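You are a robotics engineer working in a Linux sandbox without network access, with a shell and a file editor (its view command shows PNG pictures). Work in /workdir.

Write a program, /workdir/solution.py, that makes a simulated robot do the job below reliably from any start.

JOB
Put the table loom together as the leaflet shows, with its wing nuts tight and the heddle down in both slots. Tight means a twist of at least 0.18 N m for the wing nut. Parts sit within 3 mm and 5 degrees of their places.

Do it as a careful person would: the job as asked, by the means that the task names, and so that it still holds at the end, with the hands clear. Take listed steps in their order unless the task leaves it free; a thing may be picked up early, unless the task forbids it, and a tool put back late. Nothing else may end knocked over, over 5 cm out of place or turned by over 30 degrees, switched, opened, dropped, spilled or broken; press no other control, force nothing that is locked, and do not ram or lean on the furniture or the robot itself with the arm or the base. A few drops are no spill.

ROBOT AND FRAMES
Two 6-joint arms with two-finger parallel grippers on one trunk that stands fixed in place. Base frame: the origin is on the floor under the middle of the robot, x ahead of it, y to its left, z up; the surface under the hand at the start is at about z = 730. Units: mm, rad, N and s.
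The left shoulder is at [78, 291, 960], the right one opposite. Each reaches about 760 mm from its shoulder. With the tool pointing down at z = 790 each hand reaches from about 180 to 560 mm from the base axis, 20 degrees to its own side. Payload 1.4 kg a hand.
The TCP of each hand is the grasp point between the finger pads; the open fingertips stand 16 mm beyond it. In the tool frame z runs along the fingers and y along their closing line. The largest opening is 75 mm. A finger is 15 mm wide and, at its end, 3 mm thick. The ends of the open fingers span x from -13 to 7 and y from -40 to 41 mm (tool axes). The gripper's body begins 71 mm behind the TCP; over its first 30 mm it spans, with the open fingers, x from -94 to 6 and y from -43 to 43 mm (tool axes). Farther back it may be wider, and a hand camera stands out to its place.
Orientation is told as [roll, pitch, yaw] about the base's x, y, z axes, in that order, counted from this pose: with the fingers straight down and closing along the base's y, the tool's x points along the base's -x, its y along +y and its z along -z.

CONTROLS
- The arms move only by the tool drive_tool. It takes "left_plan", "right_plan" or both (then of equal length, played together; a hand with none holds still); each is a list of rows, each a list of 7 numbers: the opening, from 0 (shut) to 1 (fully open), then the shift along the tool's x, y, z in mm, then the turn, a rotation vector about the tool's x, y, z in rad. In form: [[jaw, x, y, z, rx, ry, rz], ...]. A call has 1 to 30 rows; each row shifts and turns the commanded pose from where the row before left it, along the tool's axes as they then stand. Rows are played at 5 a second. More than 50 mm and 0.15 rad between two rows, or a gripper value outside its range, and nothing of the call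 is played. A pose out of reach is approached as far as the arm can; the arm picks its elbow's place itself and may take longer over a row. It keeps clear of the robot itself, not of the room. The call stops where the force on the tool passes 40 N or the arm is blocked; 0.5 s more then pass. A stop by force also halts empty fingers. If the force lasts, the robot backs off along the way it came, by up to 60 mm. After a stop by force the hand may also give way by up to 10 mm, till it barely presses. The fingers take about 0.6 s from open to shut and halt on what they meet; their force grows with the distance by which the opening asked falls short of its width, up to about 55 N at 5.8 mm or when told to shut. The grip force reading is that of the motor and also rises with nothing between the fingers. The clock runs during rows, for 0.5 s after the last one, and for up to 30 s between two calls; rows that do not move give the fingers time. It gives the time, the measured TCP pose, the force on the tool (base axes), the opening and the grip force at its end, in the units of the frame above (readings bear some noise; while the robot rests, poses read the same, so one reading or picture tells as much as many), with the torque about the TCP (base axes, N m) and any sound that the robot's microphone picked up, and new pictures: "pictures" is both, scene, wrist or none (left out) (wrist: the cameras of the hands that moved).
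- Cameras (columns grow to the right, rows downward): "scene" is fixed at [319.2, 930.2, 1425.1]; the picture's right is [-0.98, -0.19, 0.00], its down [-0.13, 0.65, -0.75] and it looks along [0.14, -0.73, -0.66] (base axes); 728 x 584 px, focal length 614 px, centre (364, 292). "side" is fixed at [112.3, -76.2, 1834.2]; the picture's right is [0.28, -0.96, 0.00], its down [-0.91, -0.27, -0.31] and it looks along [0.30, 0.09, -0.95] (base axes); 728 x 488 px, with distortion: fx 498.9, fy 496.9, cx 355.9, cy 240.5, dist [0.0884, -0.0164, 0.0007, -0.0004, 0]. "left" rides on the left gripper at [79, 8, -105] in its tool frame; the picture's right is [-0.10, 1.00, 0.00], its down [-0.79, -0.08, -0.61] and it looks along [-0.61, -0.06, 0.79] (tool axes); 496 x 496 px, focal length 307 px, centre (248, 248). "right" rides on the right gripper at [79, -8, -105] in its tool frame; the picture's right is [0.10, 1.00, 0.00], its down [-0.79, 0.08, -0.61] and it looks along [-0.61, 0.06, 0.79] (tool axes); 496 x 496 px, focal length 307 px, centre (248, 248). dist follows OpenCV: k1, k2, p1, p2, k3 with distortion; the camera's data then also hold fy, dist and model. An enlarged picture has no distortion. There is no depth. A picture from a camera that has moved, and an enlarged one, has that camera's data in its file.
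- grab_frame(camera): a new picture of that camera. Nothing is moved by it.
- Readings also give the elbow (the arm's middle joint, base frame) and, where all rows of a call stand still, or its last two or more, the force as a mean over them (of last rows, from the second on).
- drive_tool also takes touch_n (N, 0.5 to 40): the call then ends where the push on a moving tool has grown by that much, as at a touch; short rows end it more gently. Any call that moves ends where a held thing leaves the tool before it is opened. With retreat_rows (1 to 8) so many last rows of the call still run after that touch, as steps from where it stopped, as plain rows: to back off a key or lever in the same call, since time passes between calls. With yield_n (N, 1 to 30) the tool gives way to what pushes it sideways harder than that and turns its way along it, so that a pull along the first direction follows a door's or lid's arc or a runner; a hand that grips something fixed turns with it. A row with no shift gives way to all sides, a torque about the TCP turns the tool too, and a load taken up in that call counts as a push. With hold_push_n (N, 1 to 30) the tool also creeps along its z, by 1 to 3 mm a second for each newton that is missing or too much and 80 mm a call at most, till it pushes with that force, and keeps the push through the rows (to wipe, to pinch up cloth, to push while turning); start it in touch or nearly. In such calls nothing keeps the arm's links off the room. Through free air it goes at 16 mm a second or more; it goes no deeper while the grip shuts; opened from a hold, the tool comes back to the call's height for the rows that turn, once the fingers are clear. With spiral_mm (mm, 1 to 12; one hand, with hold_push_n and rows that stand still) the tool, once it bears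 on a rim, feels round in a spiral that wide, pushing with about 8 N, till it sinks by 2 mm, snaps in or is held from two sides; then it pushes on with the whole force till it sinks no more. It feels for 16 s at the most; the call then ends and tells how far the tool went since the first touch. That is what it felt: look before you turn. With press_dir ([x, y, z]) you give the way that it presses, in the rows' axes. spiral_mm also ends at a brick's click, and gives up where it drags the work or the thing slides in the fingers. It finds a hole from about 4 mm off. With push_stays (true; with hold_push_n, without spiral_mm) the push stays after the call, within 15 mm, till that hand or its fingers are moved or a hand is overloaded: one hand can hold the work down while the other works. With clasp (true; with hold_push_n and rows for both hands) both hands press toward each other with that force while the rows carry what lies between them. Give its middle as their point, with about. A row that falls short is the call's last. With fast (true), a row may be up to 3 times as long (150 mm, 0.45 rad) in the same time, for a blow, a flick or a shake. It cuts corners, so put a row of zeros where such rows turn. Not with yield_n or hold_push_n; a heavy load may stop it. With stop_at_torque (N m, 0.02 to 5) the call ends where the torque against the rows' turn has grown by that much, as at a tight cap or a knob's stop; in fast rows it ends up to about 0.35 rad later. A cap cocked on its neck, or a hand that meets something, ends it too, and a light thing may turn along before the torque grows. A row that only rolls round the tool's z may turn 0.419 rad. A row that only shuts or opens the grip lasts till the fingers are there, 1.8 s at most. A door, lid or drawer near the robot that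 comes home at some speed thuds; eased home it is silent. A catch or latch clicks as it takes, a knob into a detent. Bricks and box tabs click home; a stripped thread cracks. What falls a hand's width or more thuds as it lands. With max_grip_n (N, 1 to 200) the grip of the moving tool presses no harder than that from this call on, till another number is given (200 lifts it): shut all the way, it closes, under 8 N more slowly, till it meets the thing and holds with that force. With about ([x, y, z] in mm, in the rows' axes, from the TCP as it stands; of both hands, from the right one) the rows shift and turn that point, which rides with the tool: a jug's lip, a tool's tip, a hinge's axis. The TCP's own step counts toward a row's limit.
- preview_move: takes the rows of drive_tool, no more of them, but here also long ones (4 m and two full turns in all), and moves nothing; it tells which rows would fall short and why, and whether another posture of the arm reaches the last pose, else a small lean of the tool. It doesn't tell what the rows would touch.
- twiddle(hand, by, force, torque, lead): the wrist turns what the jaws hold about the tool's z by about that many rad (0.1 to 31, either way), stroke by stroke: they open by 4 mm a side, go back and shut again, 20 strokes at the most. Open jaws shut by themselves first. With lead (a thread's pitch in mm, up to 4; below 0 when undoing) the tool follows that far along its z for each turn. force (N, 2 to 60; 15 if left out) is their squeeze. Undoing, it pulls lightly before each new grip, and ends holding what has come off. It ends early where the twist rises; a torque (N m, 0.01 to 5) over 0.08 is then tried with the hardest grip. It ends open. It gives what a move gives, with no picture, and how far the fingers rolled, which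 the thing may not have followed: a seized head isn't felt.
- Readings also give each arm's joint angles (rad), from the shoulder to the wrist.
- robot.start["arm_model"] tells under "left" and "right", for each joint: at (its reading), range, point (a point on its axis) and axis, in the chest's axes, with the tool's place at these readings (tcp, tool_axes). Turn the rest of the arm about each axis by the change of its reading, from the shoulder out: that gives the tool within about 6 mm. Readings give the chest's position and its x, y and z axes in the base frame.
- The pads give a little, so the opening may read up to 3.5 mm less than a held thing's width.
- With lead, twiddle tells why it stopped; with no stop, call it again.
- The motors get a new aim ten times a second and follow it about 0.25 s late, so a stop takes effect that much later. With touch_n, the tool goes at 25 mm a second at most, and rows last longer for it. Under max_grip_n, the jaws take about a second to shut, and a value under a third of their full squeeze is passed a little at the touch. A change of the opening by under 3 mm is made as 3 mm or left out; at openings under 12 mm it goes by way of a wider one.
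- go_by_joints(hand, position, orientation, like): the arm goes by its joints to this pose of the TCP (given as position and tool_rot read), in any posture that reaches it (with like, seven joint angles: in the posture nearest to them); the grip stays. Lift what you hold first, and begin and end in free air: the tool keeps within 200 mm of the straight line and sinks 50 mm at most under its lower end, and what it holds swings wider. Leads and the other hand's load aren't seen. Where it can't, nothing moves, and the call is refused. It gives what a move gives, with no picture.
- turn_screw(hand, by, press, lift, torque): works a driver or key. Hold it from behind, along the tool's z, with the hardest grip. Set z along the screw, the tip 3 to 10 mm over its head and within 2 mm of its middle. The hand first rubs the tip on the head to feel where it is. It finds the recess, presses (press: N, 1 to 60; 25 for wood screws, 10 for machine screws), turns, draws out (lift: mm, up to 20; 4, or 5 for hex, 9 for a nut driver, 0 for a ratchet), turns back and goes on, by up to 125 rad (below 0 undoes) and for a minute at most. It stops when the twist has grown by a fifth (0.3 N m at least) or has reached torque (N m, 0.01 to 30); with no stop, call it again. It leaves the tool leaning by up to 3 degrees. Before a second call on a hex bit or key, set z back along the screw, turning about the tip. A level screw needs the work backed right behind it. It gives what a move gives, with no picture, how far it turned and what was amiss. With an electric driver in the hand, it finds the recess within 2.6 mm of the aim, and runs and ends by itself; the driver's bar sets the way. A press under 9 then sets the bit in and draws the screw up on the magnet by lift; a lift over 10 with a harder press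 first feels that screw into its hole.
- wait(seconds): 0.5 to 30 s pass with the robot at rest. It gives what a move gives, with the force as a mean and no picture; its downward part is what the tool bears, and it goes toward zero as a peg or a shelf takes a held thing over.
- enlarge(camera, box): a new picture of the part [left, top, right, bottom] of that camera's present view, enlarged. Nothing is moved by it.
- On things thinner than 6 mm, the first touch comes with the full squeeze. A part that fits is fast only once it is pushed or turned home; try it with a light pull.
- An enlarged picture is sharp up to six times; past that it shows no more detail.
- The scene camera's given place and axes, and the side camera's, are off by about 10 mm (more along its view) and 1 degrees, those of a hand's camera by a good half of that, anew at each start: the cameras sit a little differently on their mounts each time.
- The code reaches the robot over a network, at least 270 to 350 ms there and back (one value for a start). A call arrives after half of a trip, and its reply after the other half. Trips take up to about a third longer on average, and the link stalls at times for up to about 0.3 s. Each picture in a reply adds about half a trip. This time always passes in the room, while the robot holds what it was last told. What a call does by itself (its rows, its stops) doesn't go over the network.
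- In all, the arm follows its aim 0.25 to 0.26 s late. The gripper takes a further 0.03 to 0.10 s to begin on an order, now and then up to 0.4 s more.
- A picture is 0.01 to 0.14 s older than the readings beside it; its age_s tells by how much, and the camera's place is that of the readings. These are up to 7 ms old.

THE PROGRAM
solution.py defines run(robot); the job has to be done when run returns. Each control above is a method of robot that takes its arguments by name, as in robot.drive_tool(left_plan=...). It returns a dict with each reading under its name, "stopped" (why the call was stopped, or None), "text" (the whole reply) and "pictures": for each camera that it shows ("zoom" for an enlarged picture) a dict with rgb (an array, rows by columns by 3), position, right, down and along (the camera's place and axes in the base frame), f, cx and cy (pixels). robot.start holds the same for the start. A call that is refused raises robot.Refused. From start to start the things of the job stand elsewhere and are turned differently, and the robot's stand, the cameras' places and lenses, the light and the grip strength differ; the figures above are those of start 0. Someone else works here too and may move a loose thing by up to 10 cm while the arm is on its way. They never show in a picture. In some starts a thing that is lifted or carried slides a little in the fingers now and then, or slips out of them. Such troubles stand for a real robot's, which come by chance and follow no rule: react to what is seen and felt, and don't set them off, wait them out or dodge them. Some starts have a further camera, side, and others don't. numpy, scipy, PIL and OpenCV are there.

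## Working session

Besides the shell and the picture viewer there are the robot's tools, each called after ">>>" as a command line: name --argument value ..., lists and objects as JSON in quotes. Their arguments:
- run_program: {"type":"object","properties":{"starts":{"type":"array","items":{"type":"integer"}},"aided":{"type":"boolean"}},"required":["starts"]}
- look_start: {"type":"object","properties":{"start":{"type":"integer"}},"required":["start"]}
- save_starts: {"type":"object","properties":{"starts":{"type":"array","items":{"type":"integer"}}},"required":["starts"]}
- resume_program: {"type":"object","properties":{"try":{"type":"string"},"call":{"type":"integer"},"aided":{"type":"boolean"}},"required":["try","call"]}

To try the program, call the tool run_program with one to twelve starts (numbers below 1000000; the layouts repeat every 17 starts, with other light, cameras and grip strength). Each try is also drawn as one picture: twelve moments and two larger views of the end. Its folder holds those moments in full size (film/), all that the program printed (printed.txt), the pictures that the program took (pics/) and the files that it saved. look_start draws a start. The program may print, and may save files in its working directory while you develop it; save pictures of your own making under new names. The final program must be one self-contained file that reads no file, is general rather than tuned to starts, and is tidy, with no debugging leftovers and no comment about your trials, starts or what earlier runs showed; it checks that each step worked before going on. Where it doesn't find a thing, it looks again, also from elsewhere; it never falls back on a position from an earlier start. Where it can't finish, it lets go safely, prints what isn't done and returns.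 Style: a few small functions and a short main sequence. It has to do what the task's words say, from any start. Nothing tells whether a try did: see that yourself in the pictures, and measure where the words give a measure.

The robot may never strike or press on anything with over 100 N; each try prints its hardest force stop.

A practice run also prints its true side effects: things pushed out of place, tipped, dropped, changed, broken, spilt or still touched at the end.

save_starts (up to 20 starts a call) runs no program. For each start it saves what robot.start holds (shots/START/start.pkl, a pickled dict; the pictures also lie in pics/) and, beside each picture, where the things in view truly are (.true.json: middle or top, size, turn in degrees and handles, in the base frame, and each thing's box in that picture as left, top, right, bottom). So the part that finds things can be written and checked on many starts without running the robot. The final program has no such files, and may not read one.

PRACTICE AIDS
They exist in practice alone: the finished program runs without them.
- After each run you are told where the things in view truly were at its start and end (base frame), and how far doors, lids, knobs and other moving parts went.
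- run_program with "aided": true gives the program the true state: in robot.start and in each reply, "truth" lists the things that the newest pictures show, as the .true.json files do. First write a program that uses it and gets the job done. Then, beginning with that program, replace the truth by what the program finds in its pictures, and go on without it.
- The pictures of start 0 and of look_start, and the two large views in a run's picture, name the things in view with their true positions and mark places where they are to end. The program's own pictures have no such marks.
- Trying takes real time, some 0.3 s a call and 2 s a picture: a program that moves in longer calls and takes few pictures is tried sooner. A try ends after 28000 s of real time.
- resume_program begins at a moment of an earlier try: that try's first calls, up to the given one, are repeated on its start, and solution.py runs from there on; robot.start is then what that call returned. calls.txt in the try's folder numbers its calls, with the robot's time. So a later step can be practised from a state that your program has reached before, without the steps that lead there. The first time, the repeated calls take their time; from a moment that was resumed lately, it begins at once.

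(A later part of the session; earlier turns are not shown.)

```bash
cd /workdir && cat src/i_plan.py src/m_main.py
```

```text
# ---------------------------------------------------------------- choosing grasps

SEATS = {  # the leaflet's steps: places on the bed, and the height above them at which a part engages
    "shuttle": ([shift(0, -39, 20)], 14),
    "riser": ([shift(*at, 20) for at in BOLTS], 59),
    "rail": ([shift(105 * a, 0, 34, PI / 2) for a in SIDES], 45),
    "beam": ([shift(0, 85 * a, 52) for a in SIDES], 27),
    "nut": ([shift(*at, 74) for at in BOLTS], 5),
    "block": ([shift(105 * a, 0, 52, PI / 2) for a in SIDES], 14),
    "heddle": ([shift(0, 0, 30)], 14),
}
GRIPS = {  # height of the pinch, and its offsets toward the camera, the best first
    "shuttle": (7, (20, 0, -20)), "riser": (6, (0,)), "rail": (8, (25, 40, 10, -15)), "beam": (7, (36, 50, 15, -20, -50)),
    "nut": (5.5, (0,)), "block": (18, (0,)), "heddle": (60, (48, 65)),
}
TILTS = (0, 0.15, 0.3, 0.45, 0.6, -0.2, -0.4)
STEEP = (0.75, 0.88)
LEANS = (0.15, -0.15, 0.3, -0.3, 0.45, -0.45, 0.6, -0.6)
PINCH = shift(1, 0, -10)


class Grasp:
    """Where the tool is in a part's frame, how wide and deep it takes the part, and how awkward that is."""

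    def __init__(self, kind, offset, tilt, yaw, lean):
        skin = SHAPES[kind].skin[SHAPES[kind].skin[:, 2] > GRIPS[kind][0] - 4.5]
        G = shift(-offset, 0, GRIPS[kind][0], yaw) @ frame(R=rot((lean, 0, 0))) @ tool_pose((0, 0, 0), 0, tilt) @ PINCH
        self.width = np.ptp(apply(inv(G), skin)[:, 1])
        self.opening = min(75, self.width + (36 if kind == "heddle" else 20))
        lowest = min(apply(G, tip)[:, 2].min() for tip in hand_shape(round(self.opening)).solids[:2])
        self.pose, self.depth = raised(G, max(0, 1.2 - lowest)), skin[:, 2].max() - max(1.2, lowest)
        self.cost = 0.15 * GRIPS[kind][1].index(offset) + 1.5 * abs(tilt) + 6 * abs(lean) + abs(np.sin(2 * yaw)) + 0.2 * abs(yaw)
        self.settled = Grasp(kind, offset, tilt, yaw, 0) if lean else self  # leaning pads may turn the part flat against them


@cache
def grasps(kind, rough):
    """The grasps of a kind. Rough ones only serve to move a part about on the table."""
    small, rough = SHAPES[kind].radius < 60, rough or kind == "heddle"
    yaws = [0, PI / 2] if kind == "block" else [0]
    if rough and kind in ("nut", "block"):
        yaws += [step * PI / 8 for step in (1, -1, 2, -2, 3, -3)]
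    ways = product(GRIPS[kind][1], TILTS + STEEP * rough, yaws, (0, *LEANS[:4 if small else None] * rough))
    return [Grasp(kind, *way) for way in ways]


def ease(arm, X, rise):
    """The arm's slack at X and that far above it; ample slack counts no more than enough."""
    slack = arm.slack(X)
    return slack if slack < 0 else min(slack, arm.slack(raised(X, rise)), (arm.leeway(X) - 4) / 100, 0.3)


def room(X, gap, things):
    """The least distance between the hand at X and the table or a thing."""
    hand = hand_shape(round(gap), True)
    return min(apply(X, hand.skin)[:, 2].min() - TABLE + 1, *(clearance(hand, X, *t[:2]) for t in things))


class Plan:
    """An arm, a grasp, and the poses in which a part is taken up and put down."""

    def __init__(self, arm, part, grasp, source, target, cost):
        self.arm, self.part, self.grasp, self.source, self.target, self.cost = arm, part, grasp, source, target, cost
        self.gripped = self.held = None  # the part's pose in the tool frame: when it was taken, and as last seen

    def to(self, target, cost):
        return Plan(self.arm, self.part, self.grasp, self.source, target, self.cost + cost)

    def ease(self, pose, rise):
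        return min(ease(self.arm, pose @ grasp.pose, rise) for grasp in {self.grasp, self.grasp.settled})

    def has_room(self, bench, pose, more=()):
        things = [*bench.things(self.part), (self.part.shape, pose), *more]
        return room(raised(pose, 3) @ self.grasp.pose, self.grasp.opening, things) > 3.5


def takes(bench, part, pose, rough=False):
    """The ways in which an arm reaches the part at that pose, without a target yet; the best first."""
    found = []
    for arm, grasp, turn in product(bench.arms, grasps(part.kind, rough), turns(16 if part.kind == "riser" else 2)):
        slack = ease(arm, pose @ turn @ grasp.pose, 10) if distance(arm, pose) < 800 else 0
        if slack > 0.02:
            found.append(Plan(arm, part, grasp, pose @ turn, None,
                              grasp.cost - 2 * slack + bench.doubt(arm, pose @ turn @ grasp.pose)))
    return sorted(found, key=lambda p: p.cost)


def direct_plan(bench, part, pose, seat):
    """The best way to bring a part from that pose to a seat in one go, or None."""
    targets = bench.bed.pose @ seat @ turns(16 if part.kind in ("riser", "nut") else 2)
    found, tried = [], set()
    for take in takes(bench, part, pose):
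        if found and take.cost > found[0].cost + 1:
            break
        if (take.arm, take.grasp) not in tried and take.has_room(bench, take.source):
            tried.add((take.arm, take.grasp))
            slacks = [take.ease(T, SEATS[part.kind][1] + 14) for T in targets]
            plans = [take.to(T, 0.05 * abs(take.arm.joints(X)[5]) - 3 * slack + bench.doubt(take.arm, X))
                     for T, X, slack in zip(targets, targets @ take.grasp.pose, slacks) if slack > 0.05]
            found += islice((p for p in sorted(plans, key=lambda p: p.cost) if p.has_room(bench, p.target)), 1)
            found.sort(key=lambda p: p.cost)
    return found[0] if found else None


def free_spots(bench, part, avoid=()):
    """Poses in which the part would lie on bare table, clear of everything else."""
    taken, spots = np.maximum(1 - bench.bare, silhouette([*bench.things(part), *avoid], GRID, 8)), []
    for yaw in np.arange(8) * PI / 8:
        blocked = cv2.filter2D(taken, -1, footprint(part.shape, yaw, 18))[::8, ::8]
        spots += [shift(x, y, TABLE, yaw + half) for x, y, _ in GRID[::8, ::8][blocked < 2] for half in (0, PI)]
    return spots


def distance(arm, T):
    return norm((T[:3, 3] - arm.chain.foot)[:2])


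def drop_spots(bench, take, spots, user):
    """The spots at which a taken part can be put down, those handiest for the next user first."""
    spots = sorted(spots, key=lambda T: abs(distance(user, T) - 370) + 0.5 * abs(distance(take.arm, T) - 400))
    return (T for T in spots if distance(take.arm, T) < 700 and take.ease(T, 25) > 0.12 and take.has_room(bench, T))


def service(arm, kind, place):
    """The arm's slack when it puts a part in at that place with the best of the plainer grasps."""
    return max(ease(arm, place @ turn @ grasp.pose, SEATS[kind][1] + 14) - grasp.cost / 20
               for grasp, turn in product(grasps(kind, False), turns(2)) if grasp.cost < 1.2)


def relay_plan(bench, part, seat, avoid=()):
    """The best way to move a part to a free spot from which its seat is easier to reach, or None."""
    place = bench.bed.pose @ seat
    user = max(bench.arms, key=lambda arm: service(arm, part.kind, place) - distance(arm, place) / 1e4)
    spots, found = free_spots(bench, part, avoid) if part.kind != "heddle" else [], []
    for take in islice((t for t in takes(bench, part, part.pose, True) if t.has_room(bench, t.source)), 4):
        for T in islice(drop_spots(bench, take, spots, user), 0, 30, 3):
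            onward = direct_plan(bench, part, T, seat)
            found.append(take.to(T, (onward.cost if onward else distance(user, T) / 100) - take.ease(T, 25)))
    return min(found, key=lambda p: p.cost, default=None)


# ---------------------------------------------------------------- the job

def open_seats(bench, kind):
    return [s for s in SEATS[kind][0] if all(norm((s - p.seat)[:2, 3]) > 5 for p in bench.seated(kind))]


def install(bench, kind):
    """Brings one more part of a kind to its seat, or else nearer to it."""
    parts, seats = bench.loose(kind), open_seats(bench, kind)
    if not parts:
        raise Trouble(f"a {kind} is not found")
    plans = [[direct_plan(bench, part, part.pose, seat) for seat in seats] for part in parts]
    costs = np.array([[plan.cost if plan else 5 + norm((part.pose - bench.bed.pose @ seat)[:2, 3]) / 500
                       for seat, plan in zip(seats, row)] for part, row in zip(parts, plans)])
    i, j = min(zip(*linear_sum_assignment(costs)), key=lambda ij: costs[ij])
    if plans[i][j]:
        fit_in(bench, plans[i][j])
    else:
        relay(bench, parts[i], seats[j])


def assemble(bench):
    """Takes the leaflet's steps that are still open, in their order."""
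    bring_bed(bench)
    clear_around(bench)
    for kind in SEATS:
        while True:
            slack_nuts = [nut for nut in bench.seated("nut") if not nut.tight]
            if slack_nuts:
                tighten(bench, slack_nuts[0])
            elif open_seats(bench, kind):
                install(bench, kind)
            else:
                break
            save(bench, f"bench{bench.arms[0].robot.n}.pkl")  #dbg


def release(bench):
    """Frees the hand after a mishap: what it still holds goes back to where it lay, or onto bare table."""
    arm, plan = bench.busy, bench.carried
    if arm is None:
        return
    bench.mishaps.append((arm, arm.pose()))
    if plan and plan.part.seat is None and arm.gap > 3:
        on_loom = plan.source[2, 3] > TABLE + 15 and plan.part.kind != "heddle"
        spots = free_spots(bench, plan.part) if on_loom else []
        with suppress(Trouble):
            put_down(bench, next(drop_spots(bench, plan, spots, arm), plan.source))
    with suppress(Trouble):
        if bench.carried:
            let_go(bench, arm, arm.gap + 15)


def report(bench):
    missing = [f"{len(open_seats(bench, kind))} x {kind}" for kind in SEATS if open_seats(bench, kind)]
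    missing += ["tightening a nut" for nut in bench.seated("nut") if not nut.tight]
    print("Not done: " + ", ".join(missing) if missing else "The loom is put together.")


def run(robot):
    robot = Logged(robot)  #dbg
    bench = Bench(robot)
    for attempt in range(4):
        try:
            bench.explore(attempt)
            save(bench, f"bench{bench.arms[0].robot.n}.pkl")  #dbg
            assemble(bench)
            break
        except Trouble as trouble:
            note("TROUBLE", trouble, "call", robot.n, robot.all())  #dbg
            print(f"Looking again: {trouble}.")
            release(bench)
    for arm in bench.arms:
        with suppress(Trouble):
            bench.park(arm)
    report(bench)
    robot.grab_frame(camera="scene"); note("END", robot.all())  #dbg
```

```bash
cd /workdir && cat src/j_work.py
```

```text
# ---------------------------------------------------------------- picking and placing

def inspect(bench, arm, part):
    """Measures a lying part from where the arm is."""
    others, view, shape = bench.things(part), look(arm), part.shape
    if part.kind == "heddle" and part.pose[2, 3] < TABLE + 22:
        shape = SHAPES["heddle on stand"]
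    spread = (5, 5, 0.1 if shape is SHAPES["heddle"] else 4, 0.001, 0.001, 0.25)
    starts = part.pose, match(part.kind, [view], part.pose, others)[0]
    T, quality, _ = max((search([view], shape, X, spread, (9, 7, 0, 0, 0, 4 / shape.radius), None, others) for X in starts),
                        key=lambda r: r[2])
    record("inspect", bench, [view], kind=part.kind, pose=part.pose, result=T, quality=quality); sharp = 0  #dbg
    if shape.radius < 60:
        view = look(arm, T, shape.radius + 15)
        T, sharp, _ = fit([view], shape, T, spread, None, others, (8, 6, 4, 3, 2, 2, 1.5))
        quality = max(quality, sharp)
    note("inspect", part.kind, (T - part.pose)[:3, 3], 57.3 * wrap(yaw_of(T) - yaw_of(part.pose), PI), quality, sharp)  #dbg
    show(view, [(shape, T)], others)  #dbg
    if quality < 0.3:
        bench.lose(part)
    part.pose = nearest(part.kind, flat(T, T[2, 3]), part.pose)


def stroke(arm, X, depth):
    """Rises, comes straight down on X and goes on by depth. Alike strokes meet alike friction."""
    here, top = arm.pose(arm.goal), reachable(arm, raised(X, 14))
    a, b = (reachable(arm, raised(T, max(top[2, 3], here[2, 3]) - T[2, 3])) for T in (here, top))
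    path = arm.straight(here, a, 6) + arm.straight(a, b, 12) + arm.straight(b, top, 9) + [arm.joints(top)]
    arm.follow(path + arm.straight(top, X, 4) + arm.straight(X, raised(X, -depth), 3))


def count_move(part):
    part.moves += 1
    if part.moves > 6:
        raise Trouble(f"the {part.kind} gets no nearer to its place")


def reach_for(bench, plan):
    """Brings the open fingers down around the part, correcting by sight."""
    arm, part, grasp = plan.arm, plan.part, plan.grasp
    part.pose, arm.jaw = plan.source, 1.0
    bench.travel(arm, reachable(arm, raised(part.pose @ grasp.pose, grasp.depth + 45)))
    inspect(bench, arm, part)
    arm.jaw, level, aim = grasp.opening / 75, part.pose[2, 3], np.zeros(3)
    stroke(arm, reachable(arm, raised(part.pose @ grasp.pose, grasp.depth + 18)), 8)
    for _ in range(4):
        aim = np.clip(aim + 0.8 * (arm.miss() - aim), (-9, -9, 0), 9)
        stroke(arm, frame(aim) @ raised(part.pose @ grasp.pose, grasp.depth), grasp.depth)
        short = (arm.pose() - part.pose @ grasp.pose)[2, 3] - 1.5  # the table may stop the fingertips early
        part.pose = raised(part.pose, np.clip(short, 0, max(0, level + 6 - part.pose[2, 3])) * (part.kind != "heddle"))
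        inspect(bench, arm, part)
        miss = (part.pose @ grasp.pose - arm.pose())[:3, 3]
        note("at grasp", miss, arm.miss(), "F", arm.reply[arm.side + "_force"])  #dbg
        if norm(miss[:2]) < 1.8 + part.shape.radius / 50 and abs(miss[2]) < 3:
            return
    if norm(miss) > 6:
        raise Trouble(f"the hand does not get at the {part.kind}")


def pick(bench, plan):
    """Takes the part and lifts it."""
    arm, part, grasp = plan.arm, plan.part, plan.grasp
    note("PLAN", part.kind, arm.side, part.pose[:2, 3].round(), plan.target[:3, 3].round(), plan.grasp.cost, plan.cost, "call", arm.robot.n, "t", time.time() % 10000)  #dbg
    count_move(part)
    reach_for(bench, plan)
    miss = untwist(inv(arm.pose()) @ part.pose @ grasp.pose)
    plan.gripped = plan.held = twist(miss * (1, 0, 1, 0, 1, 0)) @ inv(grasp.pose)
    arm.grip(0, 200 if grasp.settled is grasp else 10)
    note("gripped", arm.gap, grasp.width)  #dbg
    bench.carried = plan
    arm.move(reachable(arm, raised(part.pose @ grasp.pose, 35)), step=6)
    arm.grip(0)
    note("lifted", arm.gap)  #dbg
    settle(plan)


def settle(plan):
    """Tells by the finger gap whether the carried part is still there, and whether it has turned flat against the pads."""
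    if plan.arm.gap < 3:
        raise Trouble(f"the {plan.part.kind} is not in the hand")
    if plan.arm.gap < plan.grasp.settled.width + 0.3 and plan.grasp is not plan.grasp.settled:
        plan.gripped = plan.held = plan.gripped @ plan.grasp.pose @ inv(plan.grasp.settled.pose)
        plan.grasp = plan.grasp.settled


def bar_end(view, T):
    """The heddle's pose, slid along its bar to the first sharp change of colour on the way out to the near end."""
    side, steps = np.sign(apply(inv(T), view.pose[:3, 3])[0]), np.arange(-12, 10, 0.25)
    strip = view.project(apply(T, box(side * (116 + steps), range(-2, 3), [68]))).reshape(-1, 5, 2)
    colour = cv2.remap(np.log(view.rgb + np.float32(20)), np.float32(strip), None, cv2.INTER_CUBIC,
                       borderMode=cv2.BORDER_REPLICATE).mean(1)
    change = norm(colour[4:] - colour[:-4])
    sharp = np.flatnonzero(change > max(0.15, 4 * np.median(change[:20])))
    note("   end", side, change[::2].round(2)[sharp[0] // 2 - 2:][:12] if len(sharp) else None, steps[sharp[:1]] + .5)  #dbg
    return T @ shift(side * steps[sharp[0] + 2 + change[sharp[0]:][:5].argmax()]) if len(sharp) else T


def see_held(plan):
    """Measures the carried part in the hand, where it may have slid. Gives the views."""
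    settle(plan)
    arm, kind, shape = plan.arm, plan.part.kind, plan.part.shape
    views = [look(arm)]
    tool = views[0].tool
    pivot = tool @ inv(PINCH)
    if shape.radius < 60:
        views.append(look(arm, tool @ plan.held, shape.radius + 25))
    else:
        pivot[:3, :3] = (tool @ plan.gripped)[:3, :3]
    if kind == "heddle":  # seen edge-on, it shows neither its height nor its pitch
        T, quality, _ = search(views, shape, tool @ plan.gripped, (0.1, 0.7, 0.1, 0.003, 0.001, 0.015), (0, 1, 0, 0, 0, 0), pivot)
        T = bar_end(views[0], T)
    else:
        spread, span = (3, 0.7, 2, 0.015, 0.04, 0.2 if kind == "nut" else 0.015), (5 if shape.radius < 60 else 12, 1, 4, 0, 0.06, 0)
        T, quality, _ = search(views, shape, tool @ plan.gripped, spread, span, pivot)
    note("   held", quality, untwist(inv(tool) @ T @ plan.grasp.pose) * DEG, arm.gap)  #dbg
    plan.held = inv(tool) @ T
    return views


def measure(bench, plan):
    """Measures the carried part in the hand and the bed. Gives the bed's pose as the camera sees it now."""
    views = see_held(plan)
    shape, T = plan.part.shape, views[0].tool @ plan.held
    bed = bench.locate(views, [(shape, T, 2.0)])
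    show(views[-1], [(shape, T), (bench.loom, bed)], [(shape, T, 0.0)])  #dbg
    record("measure", bench, views, kind=plan.part.kind, gripped=plan.gripped, held=plan.held, grasp=plan.grasp.pose, target=plan.target, result=bed)  #dbg
    return bed


def heights(part, T):
    """The heights of the part's two ends when it is at T."""
    return apply(T, np.outer(SIDES, (max(0, part.shape.skin[:, 0].max() - 17), 0, 0)))[:, 2]


def press_home(plan, place):
    """Slides a part down its bolts or pins; where it sticks, eases it and rocks it a little. Gives the height left."""
    arm, held = plan.arm, plan.held
    for attempt in range(4):
        here = inv(place) @ arm.pose() @ held
        rock = twist(np.r_[0, 0, 0, np.cos(2.4 * attempt), np.sin(2.4 * attempt) / 2, 0] * 0.012 * attempt)
        over = place @ shift(*here[:2, 3] / 2, here[2, 3] + 4 * (attempt > 0), yaw_of(here) / 2) @ rock
        if attempt:
            arm.move(over @ inv(held), step=3)
        arm.move(raised(over, place[2, 3] - over[2, 3] - 6) @ inv(held), step=4, touch_n=14)
        left = heights(plan.part, inv(place) @ arm.pose() @ held).max()
        note("home", attempt, untwist(inv(place) @ arm.pose() @ held) * DEG, "F", arm.reply[arm.side + "_force"], bool(arm.reply["stopped"]))  #dbg
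        if left < 3.5 + 1.5 * attempt:
            break
    return left


def approach(bench, plan, gate, height):
    """Carries the part to that height over a gate on the bed. Gives the gate's pose as the camera sees it."""
    aside = shift(35 * (plan.part.shape.radius < 60))
    bench.travel(plan.arm, reachable(plan.arm, raised(bench.bed.pose @ gate @ inv(plan.held) @ aside, height)))
    return measure(bench, plan) @ gate


def thread(bench, plan, seat):
    """Lowers the carried part in strokes until its holes take the bolts or pins, and slides it home. True if it went.

    Where it comes to rest on their tips instead, that height tells the camera's error of depth.
    """
    arm, part, rests, top = plan.arm, plan.part, [], -2.0
    depth = SEATS[part.kind][1]
    gate = raised(seat, depth)
    aim = approach(bench, plan, gate, 60)
    for attempt in range(18):
        used = plan.held
        stroke(arm, aim @ inv(used), 13)
        bed = measure(bench, plan)
        tool = inv(bed @ gate) @ arm.pose()
        here, off = tool @ plan.held, untwist(tool @ used)
        height = heights(part, here).max()
        note("stroke", part.kind, attempt, untwist(here) * DEG, heights(part, here), "F", arm.reply[arm.side + "_force"], "err", true_error(bench, bed))  #dbg
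        if height < top - min(5.0, 0.6 * depth):
            if norm(here[:2, 3]) < 5 and (part.kind == "nut" or press_home(plan, bed @ seat) < 0.4 * depth):
                return True
        elif height < 5:
            rests.append(height)
            top = sorted(rests)[len(rests) // 2]
        ray = here[:3, 3] - (tool @ arm.mount())[:3, 3]
        bias = ray[:2] / min(ray[2], -0.7 * norm(ray)) * top * (part.shape.radius < 60 and bool(rests))
        x, y, turn = 0.7 * max(0, attempt - 1) ** 0.5 * np.cos(attempt * np.array([2.4, 2.4, 1.0]) - (0, PI / 2, 0))
        aim = aim @ shift(*((x, y) + bias - off[:2]), 0, turn / 250 - off[5])
    return False


def hang(bench, plan, seat):
    """Lowers the heddle between the blocks and into their slots, lining it up at each stage. True if it went."""
    arm, gate, ears, stages = plan.arm, raised(seat, SEATS["heddle"][1]), shift(z=50), [70, 30, 0]
    aim = approach(bench, plan, gate, 85) @ ears
    for attempt in range(20):
        stroke(arm, raised(aim @ inv(plan.held @ ears), stages[0]), 13)
        bed = measure(bench, plan)
        here = inv(bed @ gate @ ears) @ arm.pose() @ plan.held @ ears
        x, y, height = *here[:2, 3], heights(plan.part, here).max() - stages[0]
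        note("stroke heddle", stages[0], untwist(here) * DEG, heights(plan.part, here), "F", arm.reply[arm.side + "_force"], "err", true_error(bench, bed))  #dbg
        if height > 9:
            break
        if stages[0]:
            aim = aim @ shift(-0.8 * x, -0.8 * y, 0, -0.8 * yaw_of(here))
            if norm((x, y)) < 1.8 + attempt / 10:
                stages.pop(0)
        elif height > -5:  # an ear rests on a block
            aim = aim @ shift(0, -0.6 * y, 0, -0.6 * yaw_of(here))
        elif abs(x) > 1.2 + attempt / 20:
            aim = aim @ shift(-0.7 * x)
        else:
            return True
    return False


def let_go(bench, arm, opening):
    arm.move(raised(arm.pose(), -1), step=3)
    arm.grip(opening)
    bench.carried = None
    arm.move(reachable(arm, raised(arm.pose(), 45)), step=8)


def glances(bench, arm, part):
    """Views of a part: one from where the arm is, then two from elsewhere."""
    arm.grip(75)
    yield look(arm)
    for roll in (1.2, -1.2):
        yield from bench.views(arm, [view_pose(arm, part.pose[:3, 3] + (0, 0, 20), 190 + part.shape.radius / 2, roll)])


def misfit(bench, view, part):
    """The pose of a part relative to its seat as the view shows it, or None if it is not seen there."""
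    place, others = bench.locate([view]) @ part.seat, bench.things(part)
    if part.kind == "heddle":
        T, quality, _ = search([view], part.shape, place, (4, 2, 0.1, 0.02, 0.001, 0.02), (8, 3, 0, 0, 0, 0.02), None, others)
        T = bar_end(view, T)
    else:
        fits = [(*fit([view], part.shape, raised(place, z), (2, 2, 2, 0.02, 0.02, 0.03), None, others, (6, 4, 3, 2, 1.5))[:2], z)
                for z in np.arange(0, SEATS[part.kind][1] + 5, 8)]
        T, quality, _ = max(fits, key=lambda r: r[1] - 0.1 * (r[2] > 0))
    note("misfit", part.kind, quality, untwist(inv(place) @ T) * DEG, view.arm.robot.near(place, part.kind))  #dbg
    show(view, [(part.shape, T)], others); record("misfit", bench, [view], kind=part.kind, seat=part.seat, result=T, quality=quality)  #dbg
    return inv(place) @ T if quality > 0.35 else None


def sits(part, off):
    if part.kind == "heddle":
        return abs(off[0, 3]) < 2.1 and abs(off[1, 3]) + 100 * abs(yaw_of(off)) < 3
    return heights(part, off).max() < 4 + SEATS[part.kind][1] / 10 and norm(off[:2, 3]) < 4


def fit_in(bench, plan):
    """Carries out a plan whose target is a seat, and looks whether the part sits there. If not, it counts as loose."""
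    arm, part, seat = plan.arm, plan.part, inv(bench.bed.pose) @ plan.target
    pick(bench, plan)
    if not (hang if part.kind == "heddle" else thread)(bench, plan, seat):
        arm.move(raised(arm.pose(), 30), step=5)
        raise Trouble(f"the {part.kind} does not go on")
    bench.fix(part, seat)
    let_go(bench, arm, plan.grasp.opening)
    if part.kind != "nut":
        askew = None
        for view in glances(bench, arm, part):
            off = misfit(bench, view, part)
            if off is not None and sits(part, off):
                return
            askew = off if askew is None else askew
        if askew is None:
            bench.lose(part)
        bench.fix(part, None)
        part.pose = flat(part.pose @ askew, (part.pose @ askew)[2, 3])


def put_down(bench, target):
    """Sets the carried part on the table."""
    plan = bench.carried
    arm, part = plan.arm, plan.part
    bench.travel(arm, reachable(arm, raised(target @ inv(plan.held), 25)))
    see_held(plan)
    target = target @ shift(yaw=yaw_of(inv(target) @ arm.pose() @ plan.held))
    stroke(arm, raised(target @ inv(plan.held), 3), 10)
    note("down", untwist(inv(target) @ arm.pose() @ plan.held) * DEG, "F", arm.reply[arm.side + "_force"])  #dbg
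    part.pose = flat(arm.pose() @ plan.held, target[2, 3])
    let_go(bench, arm, plan.grasp.opening)
    inspect(bench, arm, part)
    part.pose = flat(part.pose, target[2, 3])
    note("TRUE", arm.robot.near(part.pose, part.kind))  #dbg


def relay(bench, part, seat, avoid=()):
    """Moves a part to a better place on the table."""
    plan = relay_plan(bench, part, seat, avoid)
    if plan is None:
        rake(bench, part)
    else:
        pick(bench, plan)
        put_down(bench, plan.target)
```

```bash
cd /workdir && cat src/k_nuts.py src/l_far.py src/a_debug.py dev/save.py
```

```text
# ---------------------------------------------------------------- tightening

FORK, WIDE, HALF_TURN = 19.0, 48.0, PI + 0.15
FORK_SLANTS = [(0, 0), (0.12, 0), (0.24, 0), (0, -0.1), (0.2, 0.1), (0, -0.2), (0.2, 0.2), (0.1, -0.28)]  # tilt and lean
TIGHT = 0.52  # as the wrist reads it; its friction makes up a part of that


class Fork:
    """A way to swing a hand half a turn about a nut, with a fingertip on each side of its hub."""

    def __init__(self, arm, nut, tilt, lean):
        out = nut - arm.chain.foot
        heading = np.arctan2(out[1], out[0])
        self.arm, self.nut, self.tilt = arm, nut, tilt
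        self.lean = rot(lean * np.array([np.sin(heading), -np.cos(heading), 0] if lean > 0 else [0, -1, 0]))
        self.first, self.last = heading + HALF_TURN / 2, heading - HALF_TURN / 2
        self.slack = min(ease(arm, self.pose(h, 11), 0) for h in np.linspace(self.first, self.last, 9))

    def pose(self, heading, rise, turn=0.0):
        return shift(*self.nut + (0, 0, rise), turn) @ frame(R=self.lean) @ tool_pose((0, 0, 0), heading, self.tilt) @ PINCH

    def swing(self, end, gap, **options):
        """Sets the fingers to a gap and turns them to a heading; wide ones keep higher. True if not stopped."""
        arm, middle = self.arm, (self.first + self.last) / 2
        start = middle + wrap(yaw_of(frame(R=self.lean.T) @ arm.pose(arm.goal) @ frame(R=DOWN)) - middle)
        arm.jaw, rise = gap / 75, 12 if gap == FORK else 21
        path = [arm.joints(self.pose(h, rise)) for h in np.linspace(start, end, int(abs(end - start) / 0.22) + 2)]
        return arm.follow(path, swing=0.27, fast=True, **options)

    def spin(self, wings):
        """Runs the nut down by up to half a turn. True if it resisted."""
        lag = wrap(wings - self.first, PI)
        if abs(lag) > 0.7:
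            self.swing(self.first - (-0.2 - lag) % PI, WIDE)
        return not self.swing(self.last, FORK, stop_at_torque=0.2) or self.torque() > 0.3

    def wrench(self, wings):
        """Pinches the nut across its wing tips and turns it in small steps until it is tight. Gives the torque."""
        arm, start = self.arm, self.last + 0.35 + (wings + PI / 2 - self.last - 0.35) % PI
        self.swing(start, WIDE)
        arm.move(self.pose(start - 0.3, 9.5, 0.3), step=4)
        arm.grip(0)
        for turn in np.linspace(0.15, -0.45, 5):
            arm.move(self.pose(start - 0.3, 9.5, turn))
            note("  step", turn, self.torque(), arm.gap, arm.miss(), arm.reply[arm.side + "_force"])  #dbg
            if self.torque() > TIGHT:
                break
        return self.torque() * (arm.gap > 25)

    def torque(self):
        return self.arm.reply[self.arm.side + "_wrist_torque"][2]


def best_fork(bench, nut):
    """The most upright fork with ample slack, or else the one with the most."""
    forks = []
    for (tilt, lean), arm in product(FORK_SLANTS, sorted(bench.arms, key=lambda arm: distance(arm, frame(nut)))):
        fork = Fork(arm, nut, tilt, lean)
        forks.append((fork.slack - bench.doubt(arm, fork.pose(fork.first, 0)) / 30, fork))
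        if forks[-1][0] > 0.14:
            break
    return max(forks, key=lambda r: r[0])[1]


def see_nut(bench, view, nut):
    """Measures a nut on its bolt. Gives its pose as the view shows it, or None if it is not seen there."""
    bed = bench.locate([view])
    T, quality, _ = max((fit([view], nut.shape, X, (0.4, 0.4, 2, 0.001, 0.001, 0.3), reaches=(4, 3, 2, 1.5))
                         for X in bed @ nut.seat @ turns(16)[:8]), key=lambda r: r[1])
    show(view, [(nut.shape, T), (bench.loom, bed)], [(nut.shape, T, 0.0)]); record("nut", bench, [view], seat=nut.seat, result=T, quality=quality)  #dbg
    note("nut", quality, (inv(bed) @ T)[2, 3] - 68, 57.3 * yaw_of(T), view.arm.robot.near(T, "nut"))  #dbg
    if quality > 0.33:
        nut.seat = shift(*nut.seat[:2, 3], np.clip((inv(bed) @ T)[2, 3], 68, 74), yaw_of(inv(bed) @ T))
        return bed @ nut.seat


def tighten(bench, nut):
    """Runs a nut down with the fingers as a fork around its wings, then wrenches it until the wrist feels it tight."""
    count_move(nut)
    fork = best_fork(bench, apply(bench.bed.pose, (*nut.seat[:2, 3], 68)))
    arm, snug, torque = fork.arm, False, 0.0
    note("TIGHTEN", arm.side, fork.tilt, np.arccos(fork.lean[2, 2]), fork.slack, "call", arm.robot.n)  #dbg
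    arm.jaw = WIDE / 75
    bench.travel(arm, reachable(arm, raised(fork.pose(fork.first, 21), 35)))
    for step in range(40):
        seen = see_nut(bench, look(arm), nut)
        if seen is None or torque > TIGHT:
            break
        fork.nut, height = seen[:3, 3], nut.seat[2, 3] - 68
        if step == 0:
            stroke(arm, fork.pose(fork.first, 33), 12)
        elif snug:
            torque = fork.wrench(yaw_of(seen))
            snug = torque > 0.3
        else:
            snug = fork.spin(yaw_of(seen)) and height < 2.5 or height < 0.2
        note(" turn", snug, arm.miss(), "T", fork.torque(), arm.gap, "t", time.time() % 10000, "call", arm.robot.n)  #dbg
        fork.swing(fork.first, WIDE)
        arm.trim()
    nut.tight = torque > TIGHT and nut.seat[2, 3] < 70.5
    if not nut.tight:
        bench.mishaps.append((arm, arm.pose()))
    arm.move(reachable(arm, raised(arm.pose(), 40)), step=10)
    if seen is None and all(see_nut(bench, view, nut) is None for view in glances(bench, arm, nut)):
        bench.lose(nut)


# ---------------------------------------------------------------- what lies too far

def rake(bench, part):
    """Draws a part that no grasp reaches nearer, with the shut fingertips pressed on its top."""
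    arm = min(bench.arms, key=lambda a: distance(a, part.pose))
    out = (part.pose[:3, 3] - arm.chain.foot) * (1, 1, 0) / distance(arm, part.pose)
    top = {"nut": 10}.get(part.kind, part.shape.skin[:, 2].max())
    holds = (tool_pose(back * out + (0, 0, top), np.arctan2(out[1], out[0]), tilt) @ shift(z=-13, yaw=roll)
             for back, tilt, roll in product((3, -2, -7), np.arange(0.8, 1.3, 0.05), (1.95, -1.95)))
    hold = next((H for H in holds if ease(arm, frame(part.pose[:3, 3]) @ H, 5) > 0
                 and room(frame(part.pose[:3, 3]) @ H, 0, bench.things(part)) > 2.5), None)
    count_move(part)
    if hold is None:
        raise Trouble(f"the {part.kind} is out of reach")
    note("RAKE", part.kind, arm.side, distance(arm, part.pose), hold[:3, 2], "call", arm.robot.n)  #dbg
    arm.jaw = 0.0
    bench.travel(arm, reachable(arm, raised(frame(part.pose[:3, 3]) @ hold, 45)))
    inspect(bench, arm, part)
    stroke(arm, reachable(arm, raised(frame(part.pose[:3, 3]) @ hold, 20)), 1)
    inspect(bench, arm, part)
    X = frame(part.pose[:3, 3]) @ hold
    stroke(arm, X, 8)
    arm.move(frame(-60 * out) @ raised(X, -8), step=3)
    part.pose = flat(frame((arm.pose() - X)[:3, 3]) @ part.pose)
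    arm.move(raised(arm.pose(), 35), step=6)
    inspect(bench, arm, part)
    part.pose = flat(part.pose)


def within_reach(bench, bed, slack):
    """Whether, with the bed at that pose, the long parts can be put in and the nuts turned."""
    places = [(kind, bed @ seat) for kind in ("beam", "rail", "shuttle") for seat in SEATS[kind][0]]
    return (all(any(service(arm, *place) > slack for arm in bench.arms) for place in places)
            and all(best_fork(bench, apply(bed, (*at, 68))).slack > slack for at in BOLTS))


def tow(bench, at, way):
    """Hooks a finger behind a bolt and tows the bed that way."""
    def hook(heading, tilt):
        return tool_pose(apply(bench.bed.pose, (*at, 42)), np.arctan2(way[1], way[0]) + heading, tilt) @ shift(5)

    def worth(arm, *how):
        return min(ease(arm, frame(t * way) @ hook(*how), 0) for t in (0, 1.5)) + min(0, room(hook(*how), 12, things) - 8)

    things = bench.things(bench.bed)
    arm, *how = max(product(bench.arms, (PI / 2, -PI / 2), (0, 0.2, -0.2)), key=lambda w: worth(*w))
    note("TOW", at, way, arm.side, how, worth(arm, *how), "call", arm.robot.n)  #dbg
    arm.jaw = 40 / 75
    bench.travel(arm, reachable(arm, raised(hook(*how), 70)))
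    bench.locate([look(arm)])
    stroke(arm, raised(hook(*how), 20), 20)
    arm.grip(12)
    goal, aim = frame(way) @ hook(*how), np.zeros(3)
    for _ in range(4):
        arm.move(frame(aim) @ goal, step=5)
        note("towed", (goal - arm.pose())[:3, 3], "F", arm.reply[arm.side + "_force"])  #dbg
        aim = np.clip(aim + 0.8 * (goal - arm.pose())[:3, 3], -40, 40)
    let_go(bench, arm, 40)
    bench.set_bed(frame(way / 2) @ bench.bed.pose)
    arm.jaw = 1.0
    views = bench.circle_bed(arm, [(400, 0, 0)])
    bench.set_bed(fit(views, SHAPES["bed top"], bench.bed.pose, (20, 20, 1, 0.004, 0.004, 0.2), None, (), (30, 30, 24, 18, 12, 8), "pale")[0])
    bench.locate(views)
    note("bed now", bench.bed.pose[:2, 3], 57.3 * yaw_of(bench.bed.pose)); show(views[0], [(bench.loom, bench.bed.pose)])  #dbg


def bring_bed(bench):
    """If need be, tows the bed until a hand can swing about each of its bolts."""
    def sweep(goal):
        return [(bench.bed.shape, between(start, goal, t) @ shift(yaw=yaw)) for t, yaw in ((0.5, 0.1), (0.5, -0.1), (1, 0))]

    def in_way(goal):
        return [p for p in bench.loose() if any(clearance(*s, p.shape, p.pose) < 12 for s in sweep(goal))]

    start = bench.bed.pose
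    if bench.seated() or within_reach(bench, start, 0.07):
        return
    shifts = sorted(product(range(-120, 50, 10), range(-100, 101, 20)), key=norm)
    goals = list(islice((T for T in (shift(*s) @ start for s in shifts) if within_reach(bench, T, 0.13)), 8))
    if not goals:
        raise Trouble("the bed's bolts are out of reach")
    goal = min(goals, key=lambda T: norm((T - start)[:2, 3]) + sum(p.shape.radius for p in in_way(T)))
    note("bed goal", goal[:2, 3], [p.kind for p in in_way(goal)])  #dbg
    for part in in_way(goal):
        relay(bench, part, SEATS[part.kind][0][0], sweep(goal))
    for _ in range(8):
        ways = [apply(goal, (*at, 0)) - apply(bench.bed.pose, (*at, 0)) for at in BOLTS]
        at, way = max(zip(BOLTS, ways), key=lambda w: norm(w[1]) + w[1] @ bench.bed.pose[:3, :2] @ w[0] / 135)
        tow(bench, at, way * min(1, 40 / norm(way)))
        if within_reach(bench, bench.bed.pose, 0.08):
            return
    raise Trouble("the bed does not come near enough")


def clear_around(bench):
    """Moves away the nuts and blocks that the finished frame would wall in."""
    walls = [(SHAPES[kind], bench.bed.pose @ seat) for kind in ("rail", "beam", "nut") for seat in SEATS[kind][0]]
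    for part in bench.loose("nut", "block"):
        if not bench.seated() and norm((part.pose - bench.bed.pose)[:2, 3]) < 250:
            if not any(take.has_room(bench, take.source, walls) for take in takes(bench, part, part.pose)):
                relay(bench, part, SEATS[part.kind][0][0], [(bench.bed.shape, shift(-40) @ bench.bed.pose)])


import pickle, time  #dbg
np.set_printoptions(precision=2, suppress=True, linewidth=200)  #dbg
NOTES = []; QS = []  #dbg
def note(*a):  #dbg
    NOTES.append(' '.join(str(np.round(x, 2)) if isinstance(x, (float, np.floating)) else str(x) for x in a))  #dbg
    open('notes.txt', 'a').write(NOTES[-1] + '\n')  #dbg
DEG = np.array([1, 1, 1, 57.3, 57.3, 57.3]); SHOWN = [0]; SNAPS = [0]; GRASP = [np.eye(4)]  #dbg
def show(view, items, others=(), scale=1):  #dbg
    img = view.rgb.copy()  #dbg
    for k, (shape, T) in enumerate(items):  #dbg
        i, w = outline(view, shape, T, [*(o for o in others if o[0] is not shape), *hand_of(view, shape)])  #dbg
        for u in view.project(apply(T, shape.points[i])): cv2.circle(img, tuple(np.rint(u * 8).astype(int)), 4, [(0, 255, 0), (255, 0, 255), (0, 255, 255)][k % 3], -1, cv2.LINE_AA, 3)  #dbg
    SHOWN[0] += 1; cv2.imwrite(f'show_{SHOWN[0]:03d}.jpg', img[..., ::-1], [1, 93]); note('  show', SHOWN[0])  #dbg
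def save(bench,name='bench.pkl'):
    def flatten(o): return {k:v for k,v in o.__dict__.items() if k not in('shape','chain','robot','reply','optics')}
    d=dict(arms=[dict(flatten(a),optics=dict(f=a.optics['f'])) for a in bench.arms],chains=[a.chain.__dict__ for a in bench.arms],parts=[flatten(p) for p in bench.parts],bed=flatten(bench.bed),busy=None if bench.busy is None else bench.arms.index(bench.busy),bare=None if bench.bare is None else np.packbits(bench.bare>0))
    pickle.dump(d,open(name,'wb'))
def restore(robot,path):
    d=pickle.load(open(path,'rb')); b=Bench.__new__(Bench); b.arms=[]
    for fa,fc in zip(d['arms'],d['chains']):
        a=Arm.__new__(Arm); a.__dict__.update(fa); a.chain=Chain.__new__(Chain); a.chain.__dict__.update(fc); a.robot=robot; a.jaw_sent=a.jaw; b.arms.append(a)
    def part(f):
        p=Part(f['kind'],f['pose']); p.__dict__.update(f); return p
    b.parts=[part(f) for f in d['parts']]; b.bed=part(d['bed']); b.busy=None if d['busy'] is None else b.arms[d['busy']]
    b.loom=b.bed.shape; b.carried=None; b.mishaps=[]
    b.bare=np.float32(np.unpackbits(d['bare'])[:GRID[...,0].size].reshape(GRID.shape[:2])) if d.get('bare') is not None else None
    for p in b.seated()[:1]: b.fix(p,p.seat)
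    return b
CAP=68*60
class Logged:
    def __init__(s,r,n=0): n or pickle.dump(r.start,open('start.pkl','wb')); s.r=r; s.start=r.start; s.Refused=r.Refused; s.n=n; s.t0=time.time()
    truth=()
    def short(s,t): return f"{t['name'].split()[-1]}{[round(v) for v in t['centre']]} {t['yaw']:.0f}/{t.get('tilt')}"
    def near(s,T,kind=''): return [s.short(t) for t in s.truth if norm(np.array(t['centre'][:2])-T[:2,3])<30 and t['name'].endswith(kind)]
    def all(s): return '; '.join(s.short(t) for t in s.truth)
    def __getattr__(s,name):
        f=getattr(s.r,name)
        def g(**k):
            out=f(**k); s.n+=1
            if time.time()-s.t0>CAP: note('END CAP',s.all()); raise SystemError('dev cap')
            if out.get('truth') and name=='grab_frame': t=out['truth']; s.truth=t['things'] if isinstance(t,dict) else t
            if name not in('grab_frame','enlarge'):
                extra=[l for l in out['text'].split('\n') if not l.startswith(('left_','right_','clock','chest','stopped')) and 'joints allow' not in l and 'out of reach' not in l]
                extra=[l for l in extra if not l.startswith('stops so far')]
                if extra: note('TEXT',s.n,extra)
                open('replies.txt','a').write(f"#{s.n} {name} {[(a,len(b) if a.endswith('plan') else b) for a,b in k.items()]}\n{out['text']}\n")
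            return out
        return g
MID={'bed':39.5,'shuttle':8.5,'riser':7,'rail':16,'beam':11.5,'nut':9,'block':21,'heddle':34}
def true_error(bench,bed):
    """estimate minus truth of the held part's centre, in the true bed's axes; and true tilt"""
    plan=bench.carried; held=plan.held; arm=plan.arm; k=plan.part.kind; T=arm.pose()@held; c=apply(T,(0,0,MID[k]))
    tb=[t for t in arm.robot.truth if t['name']=='loom bed']; tp=[t for t in arm.robot.truth if t['name'].endswith(k) and norm(np.array(t['centre'])-c)<30]
    if not tb or not tp: return None
    B=shift(*tb[0]['centre'][:2],730,yaw_of(bed)+wrap(np.radians(tb[0]['yaw'])-yaw_of(bed),PI))
    return np.r_[apply(inv(bed),c)-apply(inv(B),tp[0]['centre']),tp[0]['tilt']].round(1)
def record(tag,bench,views,**k):
    arm=views[0].arm
    with open('records.pkl','ab') as f:
        pickle.dump(dict(tag=tag,views=[(v.n,v.gap) for v in views],side=arm.side,bed=bench.bed.pose,parts=[(p.kind,p.pose,p.seat) for p in bench.parts],
            truth=arm.robot.truth,force=arm.reply[arm.side+'_force'],call=arm.robot.n,shown=SHOWN[0],**k),f)
```

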